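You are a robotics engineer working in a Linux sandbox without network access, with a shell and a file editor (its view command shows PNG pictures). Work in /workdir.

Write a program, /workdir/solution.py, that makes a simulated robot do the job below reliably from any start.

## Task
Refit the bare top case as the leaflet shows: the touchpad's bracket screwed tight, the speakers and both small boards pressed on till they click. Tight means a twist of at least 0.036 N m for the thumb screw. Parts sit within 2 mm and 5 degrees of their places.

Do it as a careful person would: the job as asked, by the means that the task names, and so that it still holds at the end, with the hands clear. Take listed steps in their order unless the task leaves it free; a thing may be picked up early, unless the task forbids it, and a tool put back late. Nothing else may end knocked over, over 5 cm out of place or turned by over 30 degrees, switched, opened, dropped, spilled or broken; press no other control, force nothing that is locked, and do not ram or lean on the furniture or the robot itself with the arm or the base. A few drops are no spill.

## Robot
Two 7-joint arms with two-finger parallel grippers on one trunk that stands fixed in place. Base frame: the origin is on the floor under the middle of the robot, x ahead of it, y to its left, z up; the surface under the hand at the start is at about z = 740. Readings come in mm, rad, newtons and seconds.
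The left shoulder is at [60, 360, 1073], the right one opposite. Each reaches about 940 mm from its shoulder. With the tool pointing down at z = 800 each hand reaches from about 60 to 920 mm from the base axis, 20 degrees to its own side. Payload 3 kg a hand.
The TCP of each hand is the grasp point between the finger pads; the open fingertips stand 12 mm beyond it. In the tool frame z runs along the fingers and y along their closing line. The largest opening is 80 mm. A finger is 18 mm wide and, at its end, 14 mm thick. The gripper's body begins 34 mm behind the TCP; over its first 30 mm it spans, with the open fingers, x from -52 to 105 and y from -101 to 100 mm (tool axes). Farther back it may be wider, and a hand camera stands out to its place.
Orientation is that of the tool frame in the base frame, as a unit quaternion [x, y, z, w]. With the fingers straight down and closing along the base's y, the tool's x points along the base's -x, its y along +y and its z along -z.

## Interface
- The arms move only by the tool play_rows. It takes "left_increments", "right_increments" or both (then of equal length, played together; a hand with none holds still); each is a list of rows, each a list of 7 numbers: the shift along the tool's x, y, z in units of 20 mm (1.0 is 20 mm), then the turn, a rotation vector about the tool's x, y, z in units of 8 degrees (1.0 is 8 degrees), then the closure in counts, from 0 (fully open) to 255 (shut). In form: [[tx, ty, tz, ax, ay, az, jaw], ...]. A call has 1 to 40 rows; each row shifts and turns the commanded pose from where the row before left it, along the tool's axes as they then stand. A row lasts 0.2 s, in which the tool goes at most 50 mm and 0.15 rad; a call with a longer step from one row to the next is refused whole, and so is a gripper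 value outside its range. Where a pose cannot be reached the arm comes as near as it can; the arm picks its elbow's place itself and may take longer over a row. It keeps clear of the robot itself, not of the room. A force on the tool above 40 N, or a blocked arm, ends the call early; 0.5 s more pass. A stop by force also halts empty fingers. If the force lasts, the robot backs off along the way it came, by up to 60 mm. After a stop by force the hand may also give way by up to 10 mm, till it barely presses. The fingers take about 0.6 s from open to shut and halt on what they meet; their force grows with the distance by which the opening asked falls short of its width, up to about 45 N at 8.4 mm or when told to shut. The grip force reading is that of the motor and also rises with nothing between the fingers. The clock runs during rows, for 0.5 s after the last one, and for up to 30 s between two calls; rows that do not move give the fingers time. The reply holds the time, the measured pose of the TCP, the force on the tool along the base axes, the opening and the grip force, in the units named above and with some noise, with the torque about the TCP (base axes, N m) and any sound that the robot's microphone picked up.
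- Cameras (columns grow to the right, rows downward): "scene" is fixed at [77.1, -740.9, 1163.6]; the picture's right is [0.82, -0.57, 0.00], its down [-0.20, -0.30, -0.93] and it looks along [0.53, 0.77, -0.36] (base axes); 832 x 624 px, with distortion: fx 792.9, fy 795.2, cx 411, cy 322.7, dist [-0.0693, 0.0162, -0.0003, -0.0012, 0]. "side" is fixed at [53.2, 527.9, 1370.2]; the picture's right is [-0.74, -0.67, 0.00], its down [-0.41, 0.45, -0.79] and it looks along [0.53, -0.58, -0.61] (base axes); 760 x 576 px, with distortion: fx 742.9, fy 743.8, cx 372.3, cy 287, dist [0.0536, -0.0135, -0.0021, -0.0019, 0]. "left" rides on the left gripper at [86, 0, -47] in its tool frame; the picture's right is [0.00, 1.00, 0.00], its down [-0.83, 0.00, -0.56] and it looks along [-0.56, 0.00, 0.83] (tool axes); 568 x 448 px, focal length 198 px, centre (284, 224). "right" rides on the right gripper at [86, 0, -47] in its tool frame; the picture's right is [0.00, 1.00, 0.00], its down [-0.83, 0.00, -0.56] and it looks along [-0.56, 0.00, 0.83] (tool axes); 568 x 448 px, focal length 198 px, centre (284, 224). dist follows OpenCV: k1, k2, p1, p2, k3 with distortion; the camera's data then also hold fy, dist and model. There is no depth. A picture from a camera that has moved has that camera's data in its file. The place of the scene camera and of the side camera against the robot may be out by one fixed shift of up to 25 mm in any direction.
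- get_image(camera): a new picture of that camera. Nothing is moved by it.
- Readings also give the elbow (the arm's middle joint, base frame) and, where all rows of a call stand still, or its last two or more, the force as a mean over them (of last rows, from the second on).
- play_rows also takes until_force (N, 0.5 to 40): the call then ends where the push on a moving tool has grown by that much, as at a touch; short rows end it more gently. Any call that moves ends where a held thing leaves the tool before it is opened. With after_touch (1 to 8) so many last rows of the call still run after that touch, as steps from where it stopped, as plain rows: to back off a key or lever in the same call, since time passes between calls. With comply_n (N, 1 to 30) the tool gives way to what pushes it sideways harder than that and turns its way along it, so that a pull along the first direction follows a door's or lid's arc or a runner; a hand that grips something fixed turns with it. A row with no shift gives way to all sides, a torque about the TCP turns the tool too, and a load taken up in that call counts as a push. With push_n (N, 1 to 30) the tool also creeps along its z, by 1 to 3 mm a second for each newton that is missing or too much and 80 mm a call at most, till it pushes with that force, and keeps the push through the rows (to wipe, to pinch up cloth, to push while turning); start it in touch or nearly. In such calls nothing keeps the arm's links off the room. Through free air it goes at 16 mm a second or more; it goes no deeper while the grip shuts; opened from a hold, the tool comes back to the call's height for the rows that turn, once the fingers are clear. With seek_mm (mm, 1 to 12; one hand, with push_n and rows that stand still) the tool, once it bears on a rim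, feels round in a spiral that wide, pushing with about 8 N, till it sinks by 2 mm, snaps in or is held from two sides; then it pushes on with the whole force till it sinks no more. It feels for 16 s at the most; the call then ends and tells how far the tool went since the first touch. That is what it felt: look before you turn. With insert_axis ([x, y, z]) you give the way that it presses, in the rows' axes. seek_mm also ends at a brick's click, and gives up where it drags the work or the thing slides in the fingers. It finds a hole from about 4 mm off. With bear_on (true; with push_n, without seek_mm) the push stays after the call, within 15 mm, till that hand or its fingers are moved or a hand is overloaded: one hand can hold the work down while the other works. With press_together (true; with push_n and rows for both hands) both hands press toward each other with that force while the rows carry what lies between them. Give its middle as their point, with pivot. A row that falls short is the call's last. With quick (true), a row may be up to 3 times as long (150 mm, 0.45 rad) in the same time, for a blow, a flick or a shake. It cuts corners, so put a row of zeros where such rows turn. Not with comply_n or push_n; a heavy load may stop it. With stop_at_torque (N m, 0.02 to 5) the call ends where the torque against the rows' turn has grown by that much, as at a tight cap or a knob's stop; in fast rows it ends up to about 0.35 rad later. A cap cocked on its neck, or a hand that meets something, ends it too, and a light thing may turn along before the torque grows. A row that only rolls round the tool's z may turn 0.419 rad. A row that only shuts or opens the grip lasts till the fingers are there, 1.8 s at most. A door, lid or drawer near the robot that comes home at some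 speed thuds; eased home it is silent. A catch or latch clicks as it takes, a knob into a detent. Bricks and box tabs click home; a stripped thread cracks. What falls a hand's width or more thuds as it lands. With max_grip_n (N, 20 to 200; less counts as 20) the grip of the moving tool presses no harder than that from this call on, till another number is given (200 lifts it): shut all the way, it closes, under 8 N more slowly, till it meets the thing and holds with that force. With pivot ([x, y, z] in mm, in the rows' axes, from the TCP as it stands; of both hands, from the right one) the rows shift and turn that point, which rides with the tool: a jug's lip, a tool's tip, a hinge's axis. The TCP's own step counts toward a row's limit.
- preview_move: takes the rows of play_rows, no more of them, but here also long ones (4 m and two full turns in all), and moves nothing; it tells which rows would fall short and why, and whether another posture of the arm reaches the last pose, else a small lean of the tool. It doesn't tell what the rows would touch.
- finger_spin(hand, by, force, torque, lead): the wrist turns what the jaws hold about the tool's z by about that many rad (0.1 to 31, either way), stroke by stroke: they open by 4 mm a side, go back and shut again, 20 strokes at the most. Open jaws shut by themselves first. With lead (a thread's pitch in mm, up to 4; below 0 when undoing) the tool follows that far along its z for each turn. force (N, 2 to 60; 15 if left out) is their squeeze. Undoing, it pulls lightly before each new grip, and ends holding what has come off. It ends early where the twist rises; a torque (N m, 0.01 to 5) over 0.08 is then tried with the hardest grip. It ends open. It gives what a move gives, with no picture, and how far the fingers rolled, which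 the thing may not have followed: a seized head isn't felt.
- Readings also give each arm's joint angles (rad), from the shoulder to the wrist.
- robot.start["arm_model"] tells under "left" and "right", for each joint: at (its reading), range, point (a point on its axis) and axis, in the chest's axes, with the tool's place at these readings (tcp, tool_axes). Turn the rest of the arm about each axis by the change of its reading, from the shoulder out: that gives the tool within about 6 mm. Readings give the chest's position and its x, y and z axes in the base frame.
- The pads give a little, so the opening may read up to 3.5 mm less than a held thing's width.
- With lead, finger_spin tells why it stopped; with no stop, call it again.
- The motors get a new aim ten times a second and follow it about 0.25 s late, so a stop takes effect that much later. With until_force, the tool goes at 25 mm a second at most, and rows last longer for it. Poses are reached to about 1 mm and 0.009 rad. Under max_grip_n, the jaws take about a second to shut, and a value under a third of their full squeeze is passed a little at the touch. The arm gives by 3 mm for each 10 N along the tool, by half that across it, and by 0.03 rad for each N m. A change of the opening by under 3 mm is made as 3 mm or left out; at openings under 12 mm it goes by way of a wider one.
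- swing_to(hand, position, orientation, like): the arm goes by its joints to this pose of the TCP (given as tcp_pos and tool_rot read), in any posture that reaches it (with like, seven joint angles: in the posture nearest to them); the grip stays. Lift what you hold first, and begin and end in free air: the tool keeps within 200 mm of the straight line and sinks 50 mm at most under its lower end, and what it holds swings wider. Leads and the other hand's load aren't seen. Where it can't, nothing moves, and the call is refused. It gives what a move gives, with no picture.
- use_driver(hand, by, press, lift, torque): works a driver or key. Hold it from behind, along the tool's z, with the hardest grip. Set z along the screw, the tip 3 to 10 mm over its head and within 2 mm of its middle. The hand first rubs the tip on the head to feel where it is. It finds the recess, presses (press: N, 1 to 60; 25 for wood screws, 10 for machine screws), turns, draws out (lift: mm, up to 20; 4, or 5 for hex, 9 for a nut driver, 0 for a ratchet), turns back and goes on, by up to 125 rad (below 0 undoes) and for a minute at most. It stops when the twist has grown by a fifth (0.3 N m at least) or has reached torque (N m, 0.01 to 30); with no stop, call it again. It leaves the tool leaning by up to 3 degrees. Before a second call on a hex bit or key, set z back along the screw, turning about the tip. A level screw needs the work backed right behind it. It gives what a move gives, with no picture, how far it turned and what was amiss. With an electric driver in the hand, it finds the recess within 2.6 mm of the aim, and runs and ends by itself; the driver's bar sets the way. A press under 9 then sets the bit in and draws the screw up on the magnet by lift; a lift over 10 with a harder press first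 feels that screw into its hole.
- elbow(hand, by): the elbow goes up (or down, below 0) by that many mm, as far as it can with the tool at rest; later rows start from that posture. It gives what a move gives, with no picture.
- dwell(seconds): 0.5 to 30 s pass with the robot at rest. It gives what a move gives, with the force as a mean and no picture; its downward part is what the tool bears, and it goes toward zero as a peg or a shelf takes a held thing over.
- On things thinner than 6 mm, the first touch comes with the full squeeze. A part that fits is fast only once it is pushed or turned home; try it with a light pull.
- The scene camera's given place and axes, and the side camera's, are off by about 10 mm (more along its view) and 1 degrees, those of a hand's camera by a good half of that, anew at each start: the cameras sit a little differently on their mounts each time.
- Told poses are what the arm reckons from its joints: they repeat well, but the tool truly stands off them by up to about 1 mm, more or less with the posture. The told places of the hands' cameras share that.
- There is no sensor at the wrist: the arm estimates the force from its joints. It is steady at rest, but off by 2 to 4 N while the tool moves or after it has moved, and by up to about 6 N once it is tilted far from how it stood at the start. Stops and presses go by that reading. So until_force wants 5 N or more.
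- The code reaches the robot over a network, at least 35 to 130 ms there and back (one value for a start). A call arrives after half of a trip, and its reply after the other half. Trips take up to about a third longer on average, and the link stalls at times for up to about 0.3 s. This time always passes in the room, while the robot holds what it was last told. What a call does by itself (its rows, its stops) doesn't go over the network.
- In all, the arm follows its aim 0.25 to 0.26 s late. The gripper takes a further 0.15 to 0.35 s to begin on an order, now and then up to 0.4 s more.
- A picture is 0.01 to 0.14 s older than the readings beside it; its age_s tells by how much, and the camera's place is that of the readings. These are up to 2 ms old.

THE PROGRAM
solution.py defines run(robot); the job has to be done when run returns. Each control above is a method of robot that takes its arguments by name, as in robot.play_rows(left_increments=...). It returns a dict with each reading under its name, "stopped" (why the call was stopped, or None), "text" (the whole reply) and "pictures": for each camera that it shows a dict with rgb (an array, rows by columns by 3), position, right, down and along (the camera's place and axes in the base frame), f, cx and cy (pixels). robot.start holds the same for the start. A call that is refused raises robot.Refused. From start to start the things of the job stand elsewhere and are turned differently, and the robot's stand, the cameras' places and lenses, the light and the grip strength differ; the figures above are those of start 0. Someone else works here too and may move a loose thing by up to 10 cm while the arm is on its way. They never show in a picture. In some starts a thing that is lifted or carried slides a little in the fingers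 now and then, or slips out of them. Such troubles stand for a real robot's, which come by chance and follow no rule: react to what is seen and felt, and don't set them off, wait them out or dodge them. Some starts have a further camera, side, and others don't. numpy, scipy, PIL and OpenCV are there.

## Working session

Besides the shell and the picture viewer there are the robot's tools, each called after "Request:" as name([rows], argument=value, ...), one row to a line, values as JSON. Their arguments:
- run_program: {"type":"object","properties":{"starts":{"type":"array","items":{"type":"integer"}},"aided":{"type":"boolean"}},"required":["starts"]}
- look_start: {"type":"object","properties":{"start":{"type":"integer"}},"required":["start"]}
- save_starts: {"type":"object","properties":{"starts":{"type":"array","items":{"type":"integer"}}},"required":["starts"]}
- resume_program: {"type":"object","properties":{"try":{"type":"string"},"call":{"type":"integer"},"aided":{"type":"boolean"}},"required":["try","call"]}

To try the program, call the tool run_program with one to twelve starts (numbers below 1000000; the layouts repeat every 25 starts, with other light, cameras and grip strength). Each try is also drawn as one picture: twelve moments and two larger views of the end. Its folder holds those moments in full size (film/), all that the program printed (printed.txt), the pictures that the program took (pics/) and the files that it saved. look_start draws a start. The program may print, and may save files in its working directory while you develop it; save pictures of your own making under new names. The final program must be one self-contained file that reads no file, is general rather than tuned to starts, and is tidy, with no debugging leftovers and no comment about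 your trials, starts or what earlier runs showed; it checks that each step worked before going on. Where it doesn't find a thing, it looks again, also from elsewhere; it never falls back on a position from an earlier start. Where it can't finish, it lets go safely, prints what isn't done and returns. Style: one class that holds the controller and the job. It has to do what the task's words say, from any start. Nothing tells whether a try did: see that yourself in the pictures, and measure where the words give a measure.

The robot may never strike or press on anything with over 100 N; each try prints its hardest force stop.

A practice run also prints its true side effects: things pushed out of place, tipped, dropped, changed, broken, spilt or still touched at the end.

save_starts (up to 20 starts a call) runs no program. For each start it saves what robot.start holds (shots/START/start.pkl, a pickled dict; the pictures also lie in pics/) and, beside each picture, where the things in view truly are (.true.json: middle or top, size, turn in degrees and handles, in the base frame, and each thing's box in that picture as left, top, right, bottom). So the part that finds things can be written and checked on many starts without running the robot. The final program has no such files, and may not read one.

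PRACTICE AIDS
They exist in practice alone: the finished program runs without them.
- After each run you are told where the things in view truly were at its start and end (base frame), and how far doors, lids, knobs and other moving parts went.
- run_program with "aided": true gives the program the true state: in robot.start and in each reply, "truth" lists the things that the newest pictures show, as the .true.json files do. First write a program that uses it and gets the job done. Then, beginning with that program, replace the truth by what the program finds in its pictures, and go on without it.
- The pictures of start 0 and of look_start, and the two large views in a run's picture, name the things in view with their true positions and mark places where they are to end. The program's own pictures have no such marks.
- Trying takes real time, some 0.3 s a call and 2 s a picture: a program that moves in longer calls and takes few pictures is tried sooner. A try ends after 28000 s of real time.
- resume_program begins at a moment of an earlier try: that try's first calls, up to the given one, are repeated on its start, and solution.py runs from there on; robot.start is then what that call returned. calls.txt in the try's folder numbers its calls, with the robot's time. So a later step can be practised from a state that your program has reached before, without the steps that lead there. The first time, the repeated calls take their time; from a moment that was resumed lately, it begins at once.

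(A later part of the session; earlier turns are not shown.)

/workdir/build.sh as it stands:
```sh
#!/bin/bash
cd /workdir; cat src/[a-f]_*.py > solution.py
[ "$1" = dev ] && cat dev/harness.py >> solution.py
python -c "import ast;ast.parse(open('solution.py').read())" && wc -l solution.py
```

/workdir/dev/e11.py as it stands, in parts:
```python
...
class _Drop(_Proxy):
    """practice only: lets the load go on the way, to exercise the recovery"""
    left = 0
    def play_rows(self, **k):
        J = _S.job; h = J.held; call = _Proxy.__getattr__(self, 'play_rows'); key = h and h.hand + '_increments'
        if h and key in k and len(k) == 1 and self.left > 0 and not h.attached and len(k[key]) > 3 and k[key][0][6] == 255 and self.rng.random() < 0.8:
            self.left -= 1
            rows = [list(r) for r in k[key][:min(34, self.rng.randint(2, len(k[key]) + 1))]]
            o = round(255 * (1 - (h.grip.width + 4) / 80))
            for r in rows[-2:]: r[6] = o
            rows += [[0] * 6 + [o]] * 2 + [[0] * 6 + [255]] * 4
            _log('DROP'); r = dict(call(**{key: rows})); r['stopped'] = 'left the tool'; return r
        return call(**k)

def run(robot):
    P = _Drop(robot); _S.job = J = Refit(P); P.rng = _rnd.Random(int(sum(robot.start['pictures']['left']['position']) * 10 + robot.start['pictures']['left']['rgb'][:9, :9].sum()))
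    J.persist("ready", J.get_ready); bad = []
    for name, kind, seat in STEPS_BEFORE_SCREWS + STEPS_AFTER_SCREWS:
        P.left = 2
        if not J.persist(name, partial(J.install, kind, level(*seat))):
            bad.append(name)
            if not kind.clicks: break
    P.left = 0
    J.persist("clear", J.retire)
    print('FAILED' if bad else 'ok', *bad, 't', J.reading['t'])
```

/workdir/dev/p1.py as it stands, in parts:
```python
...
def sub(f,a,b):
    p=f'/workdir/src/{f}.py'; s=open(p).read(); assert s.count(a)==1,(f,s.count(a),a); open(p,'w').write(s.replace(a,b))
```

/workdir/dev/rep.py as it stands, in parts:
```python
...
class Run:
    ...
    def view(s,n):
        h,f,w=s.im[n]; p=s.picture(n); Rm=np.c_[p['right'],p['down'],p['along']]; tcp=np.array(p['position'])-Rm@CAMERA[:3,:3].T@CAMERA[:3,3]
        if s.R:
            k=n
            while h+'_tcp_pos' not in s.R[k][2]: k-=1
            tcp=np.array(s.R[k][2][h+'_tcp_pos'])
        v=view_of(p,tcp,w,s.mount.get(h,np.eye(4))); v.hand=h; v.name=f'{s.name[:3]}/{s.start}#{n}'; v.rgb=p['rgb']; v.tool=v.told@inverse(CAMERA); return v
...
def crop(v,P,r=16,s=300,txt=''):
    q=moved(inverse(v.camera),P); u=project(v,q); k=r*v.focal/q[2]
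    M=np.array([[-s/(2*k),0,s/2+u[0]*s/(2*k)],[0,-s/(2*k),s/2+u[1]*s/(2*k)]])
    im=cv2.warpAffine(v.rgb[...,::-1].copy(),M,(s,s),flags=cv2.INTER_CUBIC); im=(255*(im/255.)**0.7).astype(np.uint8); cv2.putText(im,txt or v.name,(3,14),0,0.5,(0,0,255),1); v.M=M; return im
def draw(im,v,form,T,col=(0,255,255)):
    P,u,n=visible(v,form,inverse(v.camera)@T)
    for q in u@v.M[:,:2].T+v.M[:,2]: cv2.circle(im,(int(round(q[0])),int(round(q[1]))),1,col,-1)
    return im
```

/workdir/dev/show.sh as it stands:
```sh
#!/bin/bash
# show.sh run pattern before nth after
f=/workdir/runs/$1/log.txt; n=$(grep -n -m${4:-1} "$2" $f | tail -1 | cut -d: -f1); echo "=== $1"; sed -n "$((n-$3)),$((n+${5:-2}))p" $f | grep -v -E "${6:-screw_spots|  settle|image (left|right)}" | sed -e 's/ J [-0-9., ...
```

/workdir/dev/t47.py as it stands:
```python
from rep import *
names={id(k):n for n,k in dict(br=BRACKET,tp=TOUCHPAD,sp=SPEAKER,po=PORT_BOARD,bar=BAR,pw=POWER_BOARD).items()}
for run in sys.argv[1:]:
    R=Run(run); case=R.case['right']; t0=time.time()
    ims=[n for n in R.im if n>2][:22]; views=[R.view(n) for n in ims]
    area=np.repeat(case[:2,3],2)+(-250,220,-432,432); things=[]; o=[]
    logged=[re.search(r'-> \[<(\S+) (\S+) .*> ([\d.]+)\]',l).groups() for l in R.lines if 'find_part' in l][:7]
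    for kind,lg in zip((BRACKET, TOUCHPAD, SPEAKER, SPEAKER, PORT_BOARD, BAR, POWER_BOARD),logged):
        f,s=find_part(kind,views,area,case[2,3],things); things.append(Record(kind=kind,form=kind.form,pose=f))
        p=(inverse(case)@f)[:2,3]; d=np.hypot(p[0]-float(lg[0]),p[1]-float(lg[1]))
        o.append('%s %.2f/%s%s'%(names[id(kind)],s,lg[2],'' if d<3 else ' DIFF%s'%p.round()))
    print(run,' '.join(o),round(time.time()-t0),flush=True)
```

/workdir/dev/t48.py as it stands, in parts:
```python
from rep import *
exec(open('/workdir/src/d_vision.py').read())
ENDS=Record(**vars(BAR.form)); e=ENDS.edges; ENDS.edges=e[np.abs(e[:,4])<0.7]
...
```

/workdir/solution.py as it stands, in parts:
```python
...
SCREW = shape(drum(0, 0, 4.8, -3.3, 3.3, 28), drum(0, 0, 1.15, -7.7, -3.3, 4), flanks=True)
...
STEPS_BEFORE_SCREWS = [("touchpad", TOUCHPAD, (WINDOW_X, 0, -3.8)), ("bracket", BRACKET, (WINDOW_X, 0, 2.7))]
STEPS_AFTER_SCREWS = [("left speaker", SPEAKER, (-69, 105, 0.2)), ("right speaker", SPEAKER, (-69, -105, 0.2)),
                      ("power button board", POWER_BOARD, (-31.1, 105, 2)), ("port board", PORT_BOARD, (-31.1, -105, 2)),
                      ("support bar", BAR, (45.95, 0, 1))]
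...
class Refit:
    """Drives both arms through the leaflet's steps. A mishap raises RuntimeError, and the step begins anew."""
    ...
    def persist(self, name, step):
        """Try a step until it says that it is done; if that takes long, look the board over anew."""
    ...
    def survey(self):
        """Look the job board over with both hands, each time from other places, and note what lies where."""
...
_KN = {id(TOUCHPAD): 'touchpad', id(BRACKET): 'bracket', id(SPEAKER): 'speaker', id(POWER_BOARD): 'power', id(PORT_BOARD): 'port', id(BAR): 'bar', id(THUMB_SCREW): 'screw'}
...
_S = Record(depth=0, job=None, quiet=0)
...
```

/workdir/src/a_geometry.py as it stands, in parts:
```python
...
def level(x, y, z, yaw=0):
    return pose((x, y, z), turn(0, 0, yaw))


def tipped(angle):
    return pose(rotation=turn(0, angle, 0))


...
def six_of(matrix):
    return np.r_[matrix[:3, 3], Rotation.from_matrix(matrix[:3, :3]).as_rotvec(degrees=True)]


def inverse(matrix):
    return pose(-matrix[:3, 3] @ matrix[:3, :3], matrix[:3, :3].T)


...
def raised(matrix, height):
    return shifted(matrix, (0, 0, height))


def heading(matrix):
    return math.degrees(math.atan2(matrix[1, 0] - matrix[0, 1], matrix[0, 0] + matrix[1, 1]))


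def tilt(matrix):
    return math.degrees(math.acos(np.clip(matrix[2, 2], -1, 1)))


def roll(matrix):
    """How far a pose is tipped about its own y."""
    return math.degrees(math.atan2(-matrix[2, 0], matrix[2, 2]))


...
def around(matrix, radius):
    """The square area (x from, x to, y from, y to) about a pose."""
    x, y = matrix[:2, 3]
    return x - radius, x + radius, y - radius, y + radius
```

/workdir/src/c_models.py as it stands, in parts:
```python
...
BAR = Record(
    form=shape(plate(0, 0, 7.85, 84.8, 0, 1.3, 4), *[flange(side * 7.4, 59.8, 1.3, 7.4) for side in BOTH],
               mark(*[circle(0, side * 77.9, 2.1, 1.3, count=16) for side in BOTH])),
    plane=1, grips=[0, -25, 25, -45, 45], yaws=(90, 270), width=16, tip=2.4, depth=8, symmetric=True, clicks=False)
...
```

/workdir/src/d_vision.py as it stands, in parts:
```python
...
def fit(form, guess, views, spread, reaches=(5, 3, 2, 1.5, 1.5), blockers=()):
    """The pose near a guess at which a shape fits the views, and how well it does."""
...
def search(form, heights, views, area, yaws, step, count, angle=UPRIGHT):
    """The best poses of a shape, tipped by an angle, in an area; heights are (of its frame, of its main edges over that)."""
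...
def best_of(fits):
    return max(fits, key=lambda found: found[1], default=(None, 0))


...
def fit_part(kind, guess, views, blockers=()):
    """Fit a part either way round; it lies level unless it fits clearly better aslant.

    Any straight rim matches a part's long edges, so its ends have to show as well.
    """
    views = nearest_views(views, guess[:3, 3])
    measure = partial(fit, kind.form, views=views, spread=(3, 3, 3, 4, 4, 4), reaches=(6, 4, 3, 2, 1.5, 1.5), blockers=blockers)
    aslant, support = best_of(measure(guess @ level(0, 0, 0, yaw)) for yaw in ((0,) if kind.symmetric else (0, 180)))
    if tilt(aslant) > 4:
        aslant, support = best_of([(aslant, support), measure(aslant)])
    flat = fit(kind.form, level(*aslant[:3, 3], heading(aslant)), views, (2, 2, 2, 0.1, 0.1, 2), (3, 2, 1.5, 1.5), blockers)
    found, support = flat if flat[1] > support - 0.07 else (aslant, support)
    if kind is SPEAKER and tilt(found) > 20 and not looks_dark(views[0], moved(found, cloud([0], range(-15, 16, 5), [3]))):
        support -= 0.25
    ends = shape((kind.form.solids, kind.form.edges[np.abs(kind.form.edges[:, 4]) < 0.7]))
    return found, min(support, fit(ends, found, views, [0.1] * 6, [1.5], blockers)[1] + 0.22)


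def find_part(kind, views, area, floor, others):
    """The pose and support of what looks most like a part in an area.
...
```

```bash
cd /workdir/dev && cat > t58.py <<'EOF'
from rep import *
R=Run('025_start12'); ims=[]
ns=[int(m[1]) for l in R.lines[:920] if (m:=re.search(r'#(\d+) image',l))][-2:]
views=[R.view(n) for n in ns]; case=R.case[views[0].hand]; g=case@level(-84.7,-243.4,0.6,2.2)
f,s=fit_part(BAR,g,views); print(six_of(inverse(case)@f),s)
for rl in (-40,-30,-20,-10,0,10,20,30,40):
    b=best_of(fit(BAR.form,raised(g,z)@tipped(rl),views,(3,3,3,4,4,4),(6,4,3,2,1.5,1.5)) for z in (-2,0,2)); print(rl,six_of(inverse(case)@b[0]),round(b[1],2))
for v in views: ims.append(draw(crop(v,f[:3,3],95,640),v,BAR.form,f))
cv2.imwrite('o.png',np.hstack(ims))
EOF
python t58.py
```

```text
[ -85.41 -245.81    4.18   -0.02   -0.03    2.1 ] 0.28207931063679287
-40 [ -83.96 -242.6     0.77    0.64  -31.93    2.04] 0.52
-30 [ -83.98 -242.8     0.77    0.78  -31.64    2.03] 0.52
-20 [ -84.01 -242.99    0.74    0.89  -31.2     2.04] 0.51
-10 [ -85.29 -243.41    3.87    0.25   -2.2     2.14] 0.45
0 [ -85.66 -243.62    4.44   -0.05    1.55    2.13] 0.49
10 [ -85.94 -243.88    4.76   -0.07    4.44    2.13] 0.48
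20 [ -87.74 -243.67    1.42   -0.39   40.18    2.15] 0.65
30 [ -87.76 -243.6     1.43   -0.42   40.27    2.15] 0.69
40 [ -84.19 -241.52   -5.47   -0.96   42.29    2.03] 0.42
```

View /workdir/dev/o.png

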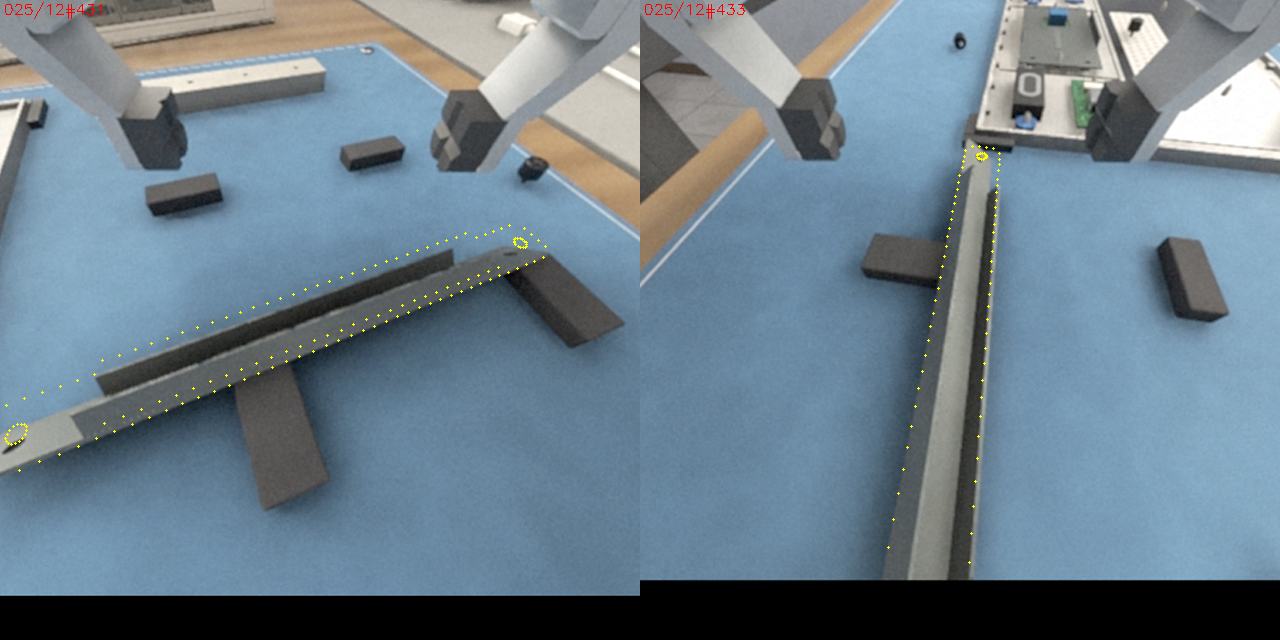

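```bash
cd /workdir/dev && python - <<'EOF'
from p1 import sub
sub('d_vision','''    if tilt(aslant) > 4:
''','''    for angle in (-28, 28) if 0.38 < support < 0.65 else ():
        rolled = measure(guess @ tipped(angle) @ level(0, 0, 0, round(heading(inverse(guess) @ aslant) / 180) * 180))
        aslant, support = rolled if rolled[1] > support + 0.08 else (aslant, support)
    if tilt(aslant) > 4:
''')
s=open('/workdir/src/d_vision.py').read()
a=s.index('    aslant, support = best_of(measure(guess @ level(0, 0, 0, yaw))'); b=s.index('    if tilt(aslant) > 4:')
s=s[:a]+'''    guesses = [guess @ level(0, 0, 0, yaw) for yaw in ((0,) if kind.symmetric else (0, 180))]
    aslant, support = best_of(map(measure, guesses))
    if 0.38 < support < 0.65:
        rolled = best_of(measure(each @ tipped(angle)) for each in guesses for angle in (-28, 28))
        aslant, support = rolled if rolled[1] > support + 0.08 else (aslant, support)
'''+s[b:]
open('/workdir/src/d_vision.py','w').write(s)
EOF
cat > t59.py <<'EOF'
from rep import *
R=Run('025_start12'); case=R.case['right']
for k,l in enumerate(R.lines):
    if k>770 and k<1400 and 'find_part bar [22]' in l:
        ns=[int(m[1]) for l in R.lines[:k] if (m:=re.search(r'#(\d+) image',l))][-22:]; t0=time.time()
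        f,s=find_part(BAR,[R.view(n) for n in ns],np.repeat(case[:2,3],2)+(-250,220,-432,432),case[2,3],[]); print(k,six_of(inverse(case)@f),round(s,2),round(time.time()-t0))
    if k>700 and (m:=re.search(r'fit_part bar <(-8\S+) (-24\S+) (\S+) y(\S+) t',l)):
        ns=[int(m[1]) for l in R.lines[:k] if (m:=re.search(r'#(\d+) image',l))][-2:]; views=[R.view(n) for n in ns]
        g=case@level(*map(float,m.groups())); f,s=best_of([fit_part(BAR,g,views),find_part(BAR,views,around(g,130),case[2,3],[])]); print('  close',six_of(inverse(case)@f),round(s,2))
EOF
(OMP_NUM_THREADS=1 python t59.py > a.out & OMP_NUM_THREADS=1 python t47.py 024_start293 023_start252 024_start297 023_start267 > b.out; wait; cat a.out b.out)
```

```text
847 [ -87.69 -243.18    1.53   -0.86   41.28    2.11] 0.62 16
910 [ -87.73 -242.82    1.28   -0.86   39.59    1.85] 0.76 11
024_start293 br 0.83/0.83 tp 0.83/0.87 sp 0.77/0.77 sp 0.76/0.77 po 0.79/0.76 bar 0.68/0.66 pw 0.70/0.71 71
023_start252 br 0.71/0.69 tp 0.55/0.50 sp 0.73/0.72 sp 0.69/0.71 po 0.84/0.82 bar 0.61/0.69 pw 0.75/0.75 97
024_start297 br 0.73/0.74 tp 0.66/0.75 sp 0.85/0.84 sp 0.82/0.79 po 0.80/0.80 bar 0.57/0.57 DIFF[-106. -275.] pw 0.69/0.70 80
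023_start267 br 0.87/0.87 tp 0.66/0.66 sp 0.83/0.84 sp 0.82/0.84 po 0.69/0.72 bar 0.64/0.61 pw 0.65/0.67 92Traceback (most recent call last):
  File "/workdir/dev/t59.py", line 9, in <module>
    g=case@level(*map(float,m.groups())); f,s=best_of([fit_part(BAR,g,views),find_part(BAR,views,around(g,130),case[2,3],[])]); print('  close',six_of(inverse(case)@f),round(s,2))
                            ^^^^^^^^
AttributeError: 'NoneType' object has no attribute 'groups'
```

```bash
cd /workdir/dev && python - <<'EOF'
s=open('e11.py').read()
a=s.index('def run(robot)')
s=s[:a]+'''class _GiveUp(Exception): pass
def run(robot):
    global ATTEMPTS
    ATTEMPTS = 22
    P = _Drop(robot); _S.job = J = Refit(P); P.rng = _rnd.Random(int(sum(robot.start['pictures']['left']['position']) * 10 + robot.start['pictures']['left']['rgb'][:9, :9].sum()))
    J.persist("ready", J.get_ready); bad = []; survey = J.survey; seen = []
    import builtins
    globals()['print'] = lambda *a, **k: builtins.print(*a, **k) if k or 'slipped' not in str(a) else None
    def counted():
        P.surveys += 1
        if P.surveys > 3: raise _GiveUp()
        survey()
    J.survey = counted
    aside = J.set_aside
    def noted(t):
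        if t.form is not SCREW: seen.append('%s%.0f' % (_KN[id(t.kind)][:3], roll(t.pose)))
        return aside(t)
    J.set_aside = noted
    for name, kind, seat in STEPS_BEFORE_SCREWS + STEPS_AFTER_SCREWS:
        P.left = DROPS[_KN[id(kind)]]; P.surveys = 0
        try: ok = J.persist(name, partial(J.install, kind, level(*seat)))
        except _GiveUp: ok = False; J.lost = False
        if not ok:
            bad.append(name)
            if not kind.clicks: break
    P.left = 0
    J.persist("clear", J.retire)
    print('FAILED' if bad else 'ok', *bad, 'aside:', *seen, 't', J.reading['t'])
DROPS = dict(touchpad=0, bracket=0, speaker=4, power=3, port=3, bar=3)
'''
s=s.replace("self.rng.random() < 0.8","self.rng.random() < 0.95").replace("    left = 0\n","    left = surveys = 0\n")
open('e11.py','w').write(s)
EOF
cd .. && ./build.sh dev && cat dev/e11.py >> solution.py
```

```text
1681 solution.py
```

Request:
run_program(starts=[13,16,22,6,17,20], aided=true)

```text
start 13: the program ran to its end; ended at 1323 s after 768 calls; force stops 0; side effects: none; picture: runs/026_start13/film.png
truly, at the start (base frame, mm): touchpad middle [740.0, 189.0, 755.0], turned -64.0 degrees; steel bracket middle [580.0, 220.0, 760.0], turned -93.0 degrees; keyboard support bar middle [520.0, -305.0, 760.0], turned -88.0 degrees; thumb screw middle [473.0, -127.0, 754.0], turned 141.0 degrees; thumb screw middle [651.0, -416.0, 754.0], turned -167.0 degrees; thumb screw middle [480.0, -95.0, 754.0], turned -169.0 degrees; thumb screw middle [460.0, -344.0, 754.0], turned -25.0 degrees; speaker middle [490.0, 170.0, 761.0], turned -82.0 degrees; speaker middle [490.0, 270.0, 761.0], turned -96.0 degrees; power button board middle [615.0, -245.0, 760.0],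 turned -90.0 degrees; port board middle [615.0, -335.0, 760.0], turned -90.0 degrees; bare top case middle [625.0, -30.0, 754.0], turned -90.0 degrees; blue job board middle [590.0, -30.0, 766.0], turned -90.0 degrees; top case leaflet middle [914.0, -47.0, 873.0], turned -94.0 degrees; data lead middle [627.0, -600.0, 743.0]; test drive middle [715.0, 460.0, 794.0], turned -90.0 degrees
truly, at the end (base frame, mm): touchpad middle [575.0, -31.0, 756.0], turned -90.0 degrees; steel bracket middle [575.0, -31.0, 759.0], turned -90.0 degrees; keyboard support bar middle [523.0, 9.0, 752.0], turned -90.0 degrees; thumb screw middle [473.0, -127.0, 754.0], turned 141.0 degrees; thumb screw middle [651.0, -416.0, 754.0], turned -167.0 degrees; thumb screw middle [480.0, -95.0, 754.0], turned -169.0 degrees; thumb screw middle [460.0, -344.0, 754.0], turned -25.0 degrees; speaker middle [557.0, -135.0, 757.0], turned -90.0 degrees; speaker middle [556.0, 75.0, 757.0], turned -90.0 degrees; power button board middle [594.0, 75.0, 758.0], turned -90.0 degrees; port board middle [595.0, -135.0, 758.0], turned -90.0 degrees; data lead middle [627.0, -600.0, 743.0]; test drive middle [715.0, 460.0, 794.0], turned -90.0 degrees; power lead middle [627.0, -725.0, 743.0]; graphics card middle [733.0, 515.0, 775.0], turned 0.0 degrees
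support bar: it is not where it was seen
support bar: no grip reaches the part
support bar: no grip reaches the part
support bar: no grip reaches the part
support bar: no grip reaches the part
support bar: no grip reaches the part
support bar: no grip reaches the part
support bar: it is not where it was seen
support bar: it is not where it was seen
FAILED support bar aside: spe0 spe0 pow32 pow-5 por-21 bar-25 bar-0 bar0 bar-0 bar0 bar-0 bar-2 t 1323.0

start 16: the program ran to its end; ended at 2067 s after 1076 calls; force stops 1, the hardest at 40 N; side effects: none; picture: runs/026_start16/film.png
truly, at the start (base frame, mm): touchpad middle [834.0, 375.0, 757.0], turned -143.0 degrees; steel bracket middle [730.0, 320.0, 760.0], turned -93.0 degrees; keyboard support bar middle [670.0, -205.0, 760.0], turned -88.0 degrees; thumb screw middle [920.0, -223.0, 746.0], turned 45.0 degrees; thumb screw middle [600.0, -61.0, 754.0], turned -118.0 degrees; thumb screw middle [861.0, -104.0, 754.0], turned 111.0 degrees; thumb screw middle [643.0, 7.0, 754.0], turned -117.0 degrees; speaker middle [640.0, 270.0, 761.0], turned -82.0 degrees; speaker middle [640.0, 370.0, 761.0], turned -96.0 degrees; power button board middle [765.0, -145.0, 760.0], turned -90.0 degrees; port board middle [765.0, -235.0, 760.0], turned -90.0 degrees; blue job board middle [740.0, 70.0, 766.0], turned -90.0 degrees
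truly, at the end (base frame, mm): touchpad middle [726.0, 70.0, 756.0], turned -90.0 degrees; steel bracket middle [726.0, 70.0, 759.0], turned -90.0 degrees; keyboard support bar middle [821.0, 69.0, 757.0], turned -90.0 degrees; thumb screw middle [920.0, -223.0, 746.0], turned 45.0 degrees; thumb screw middle [600.0, -61.0, 754.0], turned -118.0 degrees; thumb screw middle [861.0, -104.0, 754.0], turned 111.0 degrees; thumb screw middle [640.0, -59.0, 753.0], turned 116.0 degrees; speaker middle [706.0, -35.0, 757.0], turned 90.0 degrees; speaker middle [706.0, 175.0, 757.0], turned 90.0 degrees; power button board middle [744.0, 175.0, 758.0], turned -90.0 degrees; port board middle [744.0, -35.0, 758.0], turned -90.0 degrees
left speaker: it is not where it was seen
power button board: it is not where it was seen
port board: it lies out of reach
port board: it lies out of reach
port board: it lies out of reach
port board: the fingers have met something
port board: the fingers have missed it
port board: it is not where it was seen
ok aside: spe90 spe91 spe90 spe91 spe92 spe90 spe22 pow0 por-8 por-8 por-0 por-28 bar-37 t 2066.8

start 22: the program ran to its end; ended at 1165 s after 668 calls; force stops 1, the hardest at 40 N; side effects: none; picture: runs/026_start22/film.png
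truly, at the start (base frame, mm): touchpad middle [826.0, 38.0, 762.0], turned -140.0 degrees; steel bracket middle [680.0, 270.0, 760.0], turned -93.0 degrees; keyboard support bar middle [620.0, -255.0, 760.0], turned -88.0 degrees; thumb screw middle [581.0, -128.0, 754.0], turned 66.0 degrees; thumb screw middle [579.0, -15.0, 754.0], turned 19.0 degrees; thumb screw middle [548.0, -323.0, 754.0], turned -73.0 degrees; thumb screw middle [692.0, -147.0, 754.0], turned 44.0 degrees; speaker middle [590.0, 220.0, 761.0], turned -82.0 degrees; speaker middle [590.0, 320.0, 761.0], turned -96.0 degrees; power button board middle [715.0, -195.0, 761.0], turned -90.0 degrees; port board middle [715.0, -285.0, 760.0], turned -90.0 degrees; blue job board middle [690.0, 20.0, 766.0], turned -90.0 degrees; bare top case middle [725.0, 20.0, 754.0], turned -90.0 degrees
truly, at the end (base frame, mm): touchpad middle [675.0, 20.0, 756.0], turned -90.0 degrees; steel bracket middle [675.0, 20.0, 759.0], turned -90.0 degrees; keyboard support bar middle [771.0, 21.0, 757.0], turned -90.0 degrees; thumb screw middle [581.0, -128.0, 754.0], turned 66.0 degrees; thumb screw middle [579.0, -15.0, 754.0], turned 19.0 degrees; thumb screw middle [548.0, -323.0, 754.0], turned -73.0 degrees; thumb screw middle [692.0, -147.0, 754.0], turned 44.0 degrees; speaker middle [570.0, 231.0, 756.0], turned -116.0 degrees; speaker middle [656.0, -85.0, 757.0], turned -90.0 degrees; power button board middle [694.0, 125.0, 758.0], turned -90.0 degrees; port board middle [694.0, -85.0, 758.0], turned -90.0 degrees
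left speaker: no grip reaches the part
left speaker: no grip reaches the part
left speaker: no grip reaches the part
left speaker: no grip reaches the part
left speaker: no grip reaches the part
left speaker: no grip reaches the part
left speaker: no grip reaches the part
left speaker: no grip reaches the part
left speaker: no grip reaches the part
left speaker: no grip reaches the part
left speaker: no grip reaches the part
left speaker: no grip reaches the part
left speaker: no grip reaches the part
left speaker: the fingers have missed it
left speaker: it is not where it was seen
FAILED left speaker aside: tou7 spe0 spe0 spe0 spe-0 spe-0 spe-0 spe0 spe-0 spe-0 spe-0 spe-0 spe-0 spe-0 spe0 spe-0 pow-32 pow-0 t 1165.2

start 6: the program ran to its end; ended at 1627 s after 958 calls; force stops 0; side effects: none; picture: runs/026_start6/film.png
truly, at the start (base frame, mm): touchpad middle [747.0, 311.0, 762.0], turned -168.0 degrees; steel bracket middle [630.0, 320.0, 760.0], turned -93.0 degrees; keyboard support bar middle [570.0, -205.0, 760.0], turned -88.0 degrees; thumb screw middle [605.0, -38.0, 758.0], turned 68.0 degrees; thumb screw middle [450.0, -89.0, 746.0], turned -114.0 degrees; thumb screw middle [778.0, -297.0, 754.0], turned -37.0 degrees; thumb screw middle [702.0, -218.0, 754.0], turned -80.0 degrees; speaker middle [540.0, 270.0, 761.0], turned -82.0 degrees; speaker middle [540.0, 370.0, 761.0], turned -96.0 degrees; power button board middle [665.0, -145.0, 760.0], turned -90.0 degrees; port board middle [665.0, -235.0, 760.0], turned -90.0 degrees; blue job board middle [640.0, 70.0, 766.0], turned -90.0 degrees; bare top case middle [675.0, 70.0, 754.0], turned -90.0 degrees; data lead middle [677.0, -500.0, 743.0]; data plug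 middle [811.0, -471.0, 745.0], turned -90.0 degrees
truly, at the end (base frame, mm): touchpad middle [625.0, 71.0, 756.0], turned -90.0 degrees; steel bracket middle [625.0, 70.0, 759.0], turned -90.0 degrees; keyboard support bar middle [595.0, -176.0, 756.0], turned -88.0 degrees; thumb screw middle [536.0, 4.0, 754.0], turned 157.0 degrees; thumb screw middle [450.0, -89.0, 746.0], turned -114.0 degrees; thumb screw middle [778.0, -297.0, 754.0], turned -37.0 degrees; thumb screw middle [702.0, -218.0, 754.0], turned -80.0 degrees; speaker middle [606.0, 176.0, 757.0], turned -90.0 degrees; speaker middle [606.0, -34.0, 757.0], turned -90.0 degrees; power button board middle [644.0, 175.0, 758.0], turned -90.0 degrees; port board middle [644.0, -35.0, 758.0], turned -90.0 degrees; data lead middle [677.0, -500.0, 743.0]; power lead middle [677.0, -625.0, 743.0]
touchpad: it lies out of reach
touchpad: it lies out of reach
touchpad: it lies out of reach
touchpad: it lies out of reach
left speaker: it does not go down onto its seat
left speaker: it does not go down onto its seat
right speaker: it lies out of reach
right speaker: it lies out of reach
support bar: it is not where it was seen
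support bar: it is not where it was seen
support bar: no grip reaches the part
support bar: no grip reaches the part
support bar: it is not where it was seen
support bar: it is not where it was seen
FAILED support bar aside: spe0 spe0 pow-30 pow-28 bar15 bar-20 t 1626.6

start 17: the program ran to its end; ended at 1890 s after 1012 calls; force stops 0; side effects: none; picture: runs/026_start17/film.png
truly, at the start (base frame, mm): touchpad middle [744.0, 142.0, 759.0], turned -4.0 degrees; steel bracket middle [580.0, 370.0, 760.0], turned -93.0 degrees; keyboard support bar middle [520.0, -155.0, 760.0], turned -88.0 degrees; thumb screw middle [657.0, -277.0, 746.0], turned 75.0 degrees; thumb screw middle [744.0, -264.0, 754.0], turned 63.0 degrees; thumb screw middle [565.0, 7.0, 758.0], turned 98.0 degrees; thumb screw middle [474.0, -183.0, 754.0], turned 20.0 degrees; speaker middle [490.0, 320.0, 761.0], turned -82.0 degrees; speaker middle [490.0, 420.0, 761.0], turned -96.0 degrees; power button board middle [615.0, -95.0, 760.0], turned -90.0 degrees; port board middle [615.0, -185.0, 760.0], turned -90.0 degrees; bare top case middle [625.0, 120.0, 754.0], turned -90.0 degrees; blue job board middle [590.0, 120.0, 766.0], turned -90.0 degrees; data lead middle [627.0, -450.0, 743.0]; top case leaflet middle [938.0, 141.0, 873.0], turned -82.0 degrees; data plug middle [761.0, -421.0, 745.0], turned -90.0 degrees
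truly, at the end (base frame, mm): touchpad middle [575.0, 120.0, 756.0], turned -90.0 degrees; steel bracket middle [575.0, 120.0, 759.0], turned -90.0 degrees; keyboard support bar middle [672.0, 120.0, 757.0], turned -90.0 degrees; thumb screw middle [657.0, -277.0, 746.0], turned 75.0 degrees; thumb screw middle [744.0, -264.0, 754.0], turned 63.0 degrees; thumb screw middle [480.0, 21.0, 753.0], turned 115.0 degrees; thumb screw middle [474.0, -183.0, 754.0], turned 20.0 degrees; speaker middle [469.0, -54.0, 753.0], turned 90.0 degrees; speaker middle [556.0, 225.0, 757.0], turned -90.0 degrees; power button board middle [594.0, 225.0, 758.0], turned -89.0 degrees; port board middle [594.0, 15.0, 758.0], turned -90.0 degrees; data lead middle [627.0, -450.0, 743.0]; power lead middle [626.0, -575.0, 743.0]; test drive middle [715.0, 610.0, 794.0], turned -90.0 degrees
right speaker: it is not where it was seen
right speaker: it is not in sight
right speaker: it is not in sight
right speaker: it is not where it was seen
support bar: the fingers have missed it
support bar: the fingers have met something
support bar: the fingers have met something
support bar: the fingers have met something
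support bar: it is not where it was seen
support bar: it is not where it was seen
FAILED right speaker aside: spe-2 spe91 spe94 pow36 por-34 bar-30 bar-31 t 1890.4

start 20: the program ran to its end; ended at 1204 s after 690 calls; force stops 0; side effects: none; picture: runs/026_start20/film.png
truly, at the start (base frame, mm): touchpad middle [793.0, 254.0, 761.0], turned -17.0 degrees; steel bracket middle [680.0, 320.0, 760.0], turned -93.0 degrees; keyboard support bar middle [620.0, -205.0, 760.0], turned -88.0 degrees; thumb screw middle [546.0, -170.0, 754.0], turned -150.0 degrees; thumb screw middle [565.0, 55.0, 754.0], turned -75.0 degrees; thumb screw middle [749.0, -166.0, 754.0], turned 95.0 degrees; thumb screw middle [802.0, -89.0, 754.0], turned -44.0 degrees; speaker middle [590.0, 270.0, 761.0], turned -82.0 degrees; speaker middle [590.0, 370.0, 761.0], turned -96.0 degrees; power button board middle [715.0, -145.0, 760.0], turned -90.0 degrees; port board middle [715.0, -235.0, 760.0], turned -90.0 degrees; blue job board middle [690.0, 70.0, 766.0], turned -90.0 degrees; test drive middle [815.0, 560.0, 794.0], turned -90.0 degrees; bare top case middle [725.0, 70.0, 754.0], turned -90.0 degrees; data lead middle [727.0, -500.0, 743.0]; data plug middle [861.0, -471.0, 745.0], turned -90.0 degrees
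truly, at the end (base frame, mm): touchpad middle [675.0, 70.0, 756.0], turned -90.0 degrees; steel bracket middle [675.0, 70.0, 759.0], turned -90.0 degrees; keyboard support bar middle [771.0, 71.0, 757.0], turned -90.0 degrees; thumb screw middle [546.0, -170.0, 754.0], turned -150.0 degrees; thumb screw middle [565.0, 55.0, 754.0], turned -75.0 degrees; thumb screw middle [749.0, -166.0, 754.0], turned 95.0 degrees; thumb screw middle [802.0, -89.0, 754.0], turned -44.0 degrees; speaker middle [656.0, 175.0, 757.0], turned -90.0 degrees; speaker middle [656.0, -35.0, 757.0], turned 90.0 degrees; power button board middle [716.0, 52.0, 760.0], turned -87.0 degrees; port board middle [694.0, -35.0, 758.0], turned -90.0 degrees
right speaker: it is not where it was seen
right speaker: the right arm has not arrived
power button board: it is not where it was seen
power button board: it lies out of reach
power button board: it lies out of reach
power button board: it lies out of reach
power button board: it lies out of reach
power button board: it lies out of reach
power button board: it is not in sight
power button board: it lies out of reach
power button board: it lies out of reach
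power button board: it lies out of reach
power button board: it lies out of reach
FAILED power button board aside: spe90 spe91 bar-25 t 1203.8
```

```bash
cd /workdir/dev && ./show.sh 026_start6 "out of reach" 14 1 2; grep -m12 -E "find_part|LEAFLET|recognise ->" ../runs/026_start6/log.txt | sed -e 's/  */ /g; s/\[ [0-9. -]*\] //' | cut -c1-140; ./show.sh 026_start20 "out of reach" 8 1 0;  ./show.sh 026_start16 "out of reach" 6 1 0; ./show.sh 026_start16 "force on the tool" 8 1 3; ./show.sh 026_start22 "force on the tool" 8 1 3
```

```text
=== 026_start6
 128.5 persist -> True 
 128.5 persist touchpad f
 128.5  install touchpad <-50.1 0.0 -3.8 y0.0 t0.0>
 128.5   make_room touchpad<209.4 -183.9 -0.0 y1.0 t4.6> <-50.1 0.0 -3.8 y0.0 t0.0>
 128.5   plan touchpad<209.4 -183.9 -0.0 y1.0 t4.6> [40] [[<-50.1 0.0 -3.8 y0.0 t0.0> 0]] -> None 
 128.5   examine touchpad<209.4 -183.9 -0.0 y1.0 t4.6> None
 128.5    #73 r 18 <124.0 -216.0 38.9 y19.9 t0.0> w 80.0 F [1.7, 0.8, -0.5] 
 133.0    #75 r 7 <87.6 -139.2 39.2 y-20.0 t0.2> w 80.0 F [0.7, 0.6, 1.2] 
 135.0    recognise touchpad<209.4 -183.9 -0.0 y1.0 t4.6>
 135.0     fit_part touchpad <209.4 -183.9 -0.0 y1.0 t4.6> [. .] [10] -> [<204.1 -182.6 2.3 y1.1 t34.6> 0.53] 
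 135.0     find_part touchpad [. .] [4] 750.94 [10] -> [<296.1 -181.2 9.9 y-83.9 t0.2> 0.76] (6s)
 135.0    recognise -> <296.1 -181.2 9.9 y-83.9 t0.2> 
 135.0   examine !! RuntimeError('it lies out of reach')
 135.0  install !! RuntimeError('it lies out of reach')
 135.0  install touchpad <-50.1 0.0 -3.8 y0.0 t0.0>
 59.8 fit LEAFLET <179.0 -98.0 -12.2 y4.0 t0.2> [22] [6] [5] -> [<175.5 -96.1 -9.9 y3.9 t0.2> 0.65] 
 59.8 fit LEAFLET <161.1 52.0 -11.9 y7.0 t0.2> [22] [6] [5] -> [<163.0 54.5 -10.7 y6.5 t0.3> 0.37] 
 59.8 fit LEAFLET <155.1 121.0 -11.7 y7.0 t0.2> [22] [6] [5] -> [<154.8 115.0 -9.0 y7.0 t0.3> 0.35] 
 59.8 fit LEAFLET <224.0 0.9 -11.8 y-15.0 t0.2> [22] [6] [5] -> [<222.2 -0.6 -11.3 y-15.3 t0.2> 0.26] 
 59.8 fit LEAFLET <221.1 81.9 -11.6 y-15.0 t0.2> [22] [6] [5] -> [<218.8 76.9 -11.1 y-15.0 t0.3> 0.22] 
 59.8 fit LEAFLET <224.1 96.9 -11.5 y-15.0 t0.2> [22] [6] [5] -> [<224.2 97.0 -11.3 y-15.6 t0.2> 0.23] 
 59.8 fit LEAFLET <227.1 108.9 -11.5 y-16.0 t0.2> [22] [6] [5] -> [<229.0 112.0 -12.0 y-15.7 t0.3> 0.27] 
 59.8 fit LEAFLET <239.0 -98.1 -12.0 y-18.0 t0.2> [22] [6] [5] -> [<238.2 -99.1 -11.8 y-15.6 t0.2> 0.25] 
 59.8 find_part bracket [22] 750.94 [] -> [<-44.4 250.5 5.8 y-3.0 t0.2> 0.83] (10s)
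 59.8 find_part touchpad [22] 750.94 [bracket<-44.4 250.5 5.8 y-3.0 t0.2>] -> [<209.4 -183.9 -0.0 y1.0 t4.6> 0.60] (21s)
 59.8 find_part speaker [22] 750.94 [bracket<-44.4 250.5 5.8 y-3.0 t0.2> touchpad<209.4 -183.9 -0.0 y1.0 t4.6>] -> [<-134.7 200.4 5.4 y7.9 t
 59.8 find_part speaker [22] 750.94 [bracket<-44.4 250.5 5.8 y-3.0 t0.2> touchpad<209.4 -183.9 -0.0 y1.0 t4.6> speaker<-134.7 200.4 5.4 y7.9
=== 026_start20
 819.8    #475 l 15 <60.9 82.5 46.7 y-19.9 t0.1> w 80.0 F [0.0, -0.3, -0.4] 
 823.8    #477 l 7 <61.3 -6.8 49.6 y20.0 t0.3> w 80.0 F [0.9, -1.3, 0.2] 
 825.8    recognise power<182.7 36.2 9.1 y-179.1 t36.9>
 825.8     fit_part power <182.7 36.2 9.1 y-179.1 t36.9> [. .] [10] -> [<185.7 36.4 8.7 y-174.4 t63.4> 0.61] 
 825.8     find_part power [. .] [4] 752.01 [10] -> [<304.6 87.8 5.6 y-29.8 t25.3> 0.73] (4s)
 825.8    recognise -> <304.6 87.8 5.6 y-29.8 t25.3> 
 825.8   examine !! RuntimeError('it lies out of reach')
=== 026_start16
1518.2    #772 r 7 <29.5 -252.9 36.2 y59.9 t0.1> w 79.9 F [1.0, -2.4, -0.1] 
1520.4    recognise port<94.7 -140.3 -3.1 y91.5 t25.5>
1520.4     fit_part port <94.7 -140.3 -3.1 y91.5 t25.5> [. .] [10] -> [<97.5 -139.5 -4.1 y92.3 t0.0> 0.34] 
1520.4     find_part port [. .] [4] 752.10 [10] -> [<215.2 -212.9 -1.3 y-1.9 t25.2> 0.73] (7s)
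1520.4    recognise -> <215.2 -212.9 -1.3 y-1.9 t25.2> 
1520.4   examine !! RuntimeError('it lies out of reach')
=== 026_start16
1690.3      fit port <-17.2 -111.1 1.3 y27.0 t0.1> [. . .] [6] [4] [10] -> [<-17.6 -111.7 1.2 y27.5 t0.7> 0.67] 
1690.3      fit port <-17.6 -111.7 1.2 y27.5 t0.7> [.] [6] [1.50 1.50] [10] -> [<-17.6 -111.6 1.3 y27.6 t0.8> 0.64] 
1690.3     come_down right <-14.7 -117.1 18.7 y93.6 t14.6>
1690.3       #866 r 3 <-15.2 -117.0 29.3 y93.4 t14.6> w 26.9 F [0.5, -3.6, -0.7] 
1691.7       #867 r 1 <-15.3 -116.9 29.5 y93.4 t14.6> w 26.9 F [0.5, -3.6, -0.8] 
1692.5       #868 r 1 <-14.1 -117.5 27.9 y93.4 t14.6> w 26.9 F [0.9, -3.5, -1.7] 
1693.3      #869 r 5 <-13.9 -116.9 19.0 y93.4 t14.6> w 26.9 F [0.0, -3.9, -1.3] uf=6 
1694.9     #870 r 3 <-14.0 -117.2 19.1 y93.4 t14.6> w 12.0 F [1.0, -4.0, -1.2] max_grip_n=200 stop 1 (right hand): the force on the tool passed its limit at 40 N (the rea
1696.1    lift right
1696.1     #871 r 4 <-14.0 -116.9 32.0 y93.4 t14.6> w 12.0 F [-0.4, -4.6, -1.4] uf=15 
1697.5     #872 r 2 <-14.4 -116.9 44.4 y93.4 t14.6> w 12.0 F [0.8, -2.5, -2.8] 
=== 026_start22
 635.9      fit speaker <-105.0 219.0 -1.0 y-3.8 t0.1> [.] [6] [1.50 1.50] [10] -> [<-104.8 219.0 -1.0 y-3.9 t0.1> 0.86] 
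 635.9     come_down left <-104.8 219.4 18.7 y-117.8 t20.1>
 635.9       #356 l 3 <-105.1 219.1 29.2 y-117.5 t19.7> w 29.9 F [-1.4, -2.0, 2.1] 
 637.2       #357 l 1 <-104.8 219.1 27.8 y-117.5 t19.7> w 29.9 F [-1.0, -1.5, 2.0] 
 637.9       #358 l 1 <-104.8 219.2 27.9 y-117.5 t19.7> w 29.9 F [-1.1, -1.5, 2.0] 
 638.7      #359 l 5 <-104.1 221.0 20.6 y-117.7 t19.8> w 30.1 F [-1.6, 1.9, 5.2] uf=6 
 640.3      #360 l 2 <-103.5 221.2 19.3 y-117.7 t19.8> w 30.1 F [-1.3, 2.4, 4.8] uf=6 
 641.2     #361 l 3 <-103.2 220.8 22.6 y-117.5 t19.9> w 8.1 F [-1.6, -1.7, 2.8] max_grip_n=200 stop 1 (left hand): the force on the tool passed its limit at 40 N (the rea
 642.3    take !! RuntimeError('the fingers have missed it')
 642.3   set_aside !! RuntimeError('the fingers have missed it')
 642.3  install !! RuntimeError('the fingers have missed it')
```

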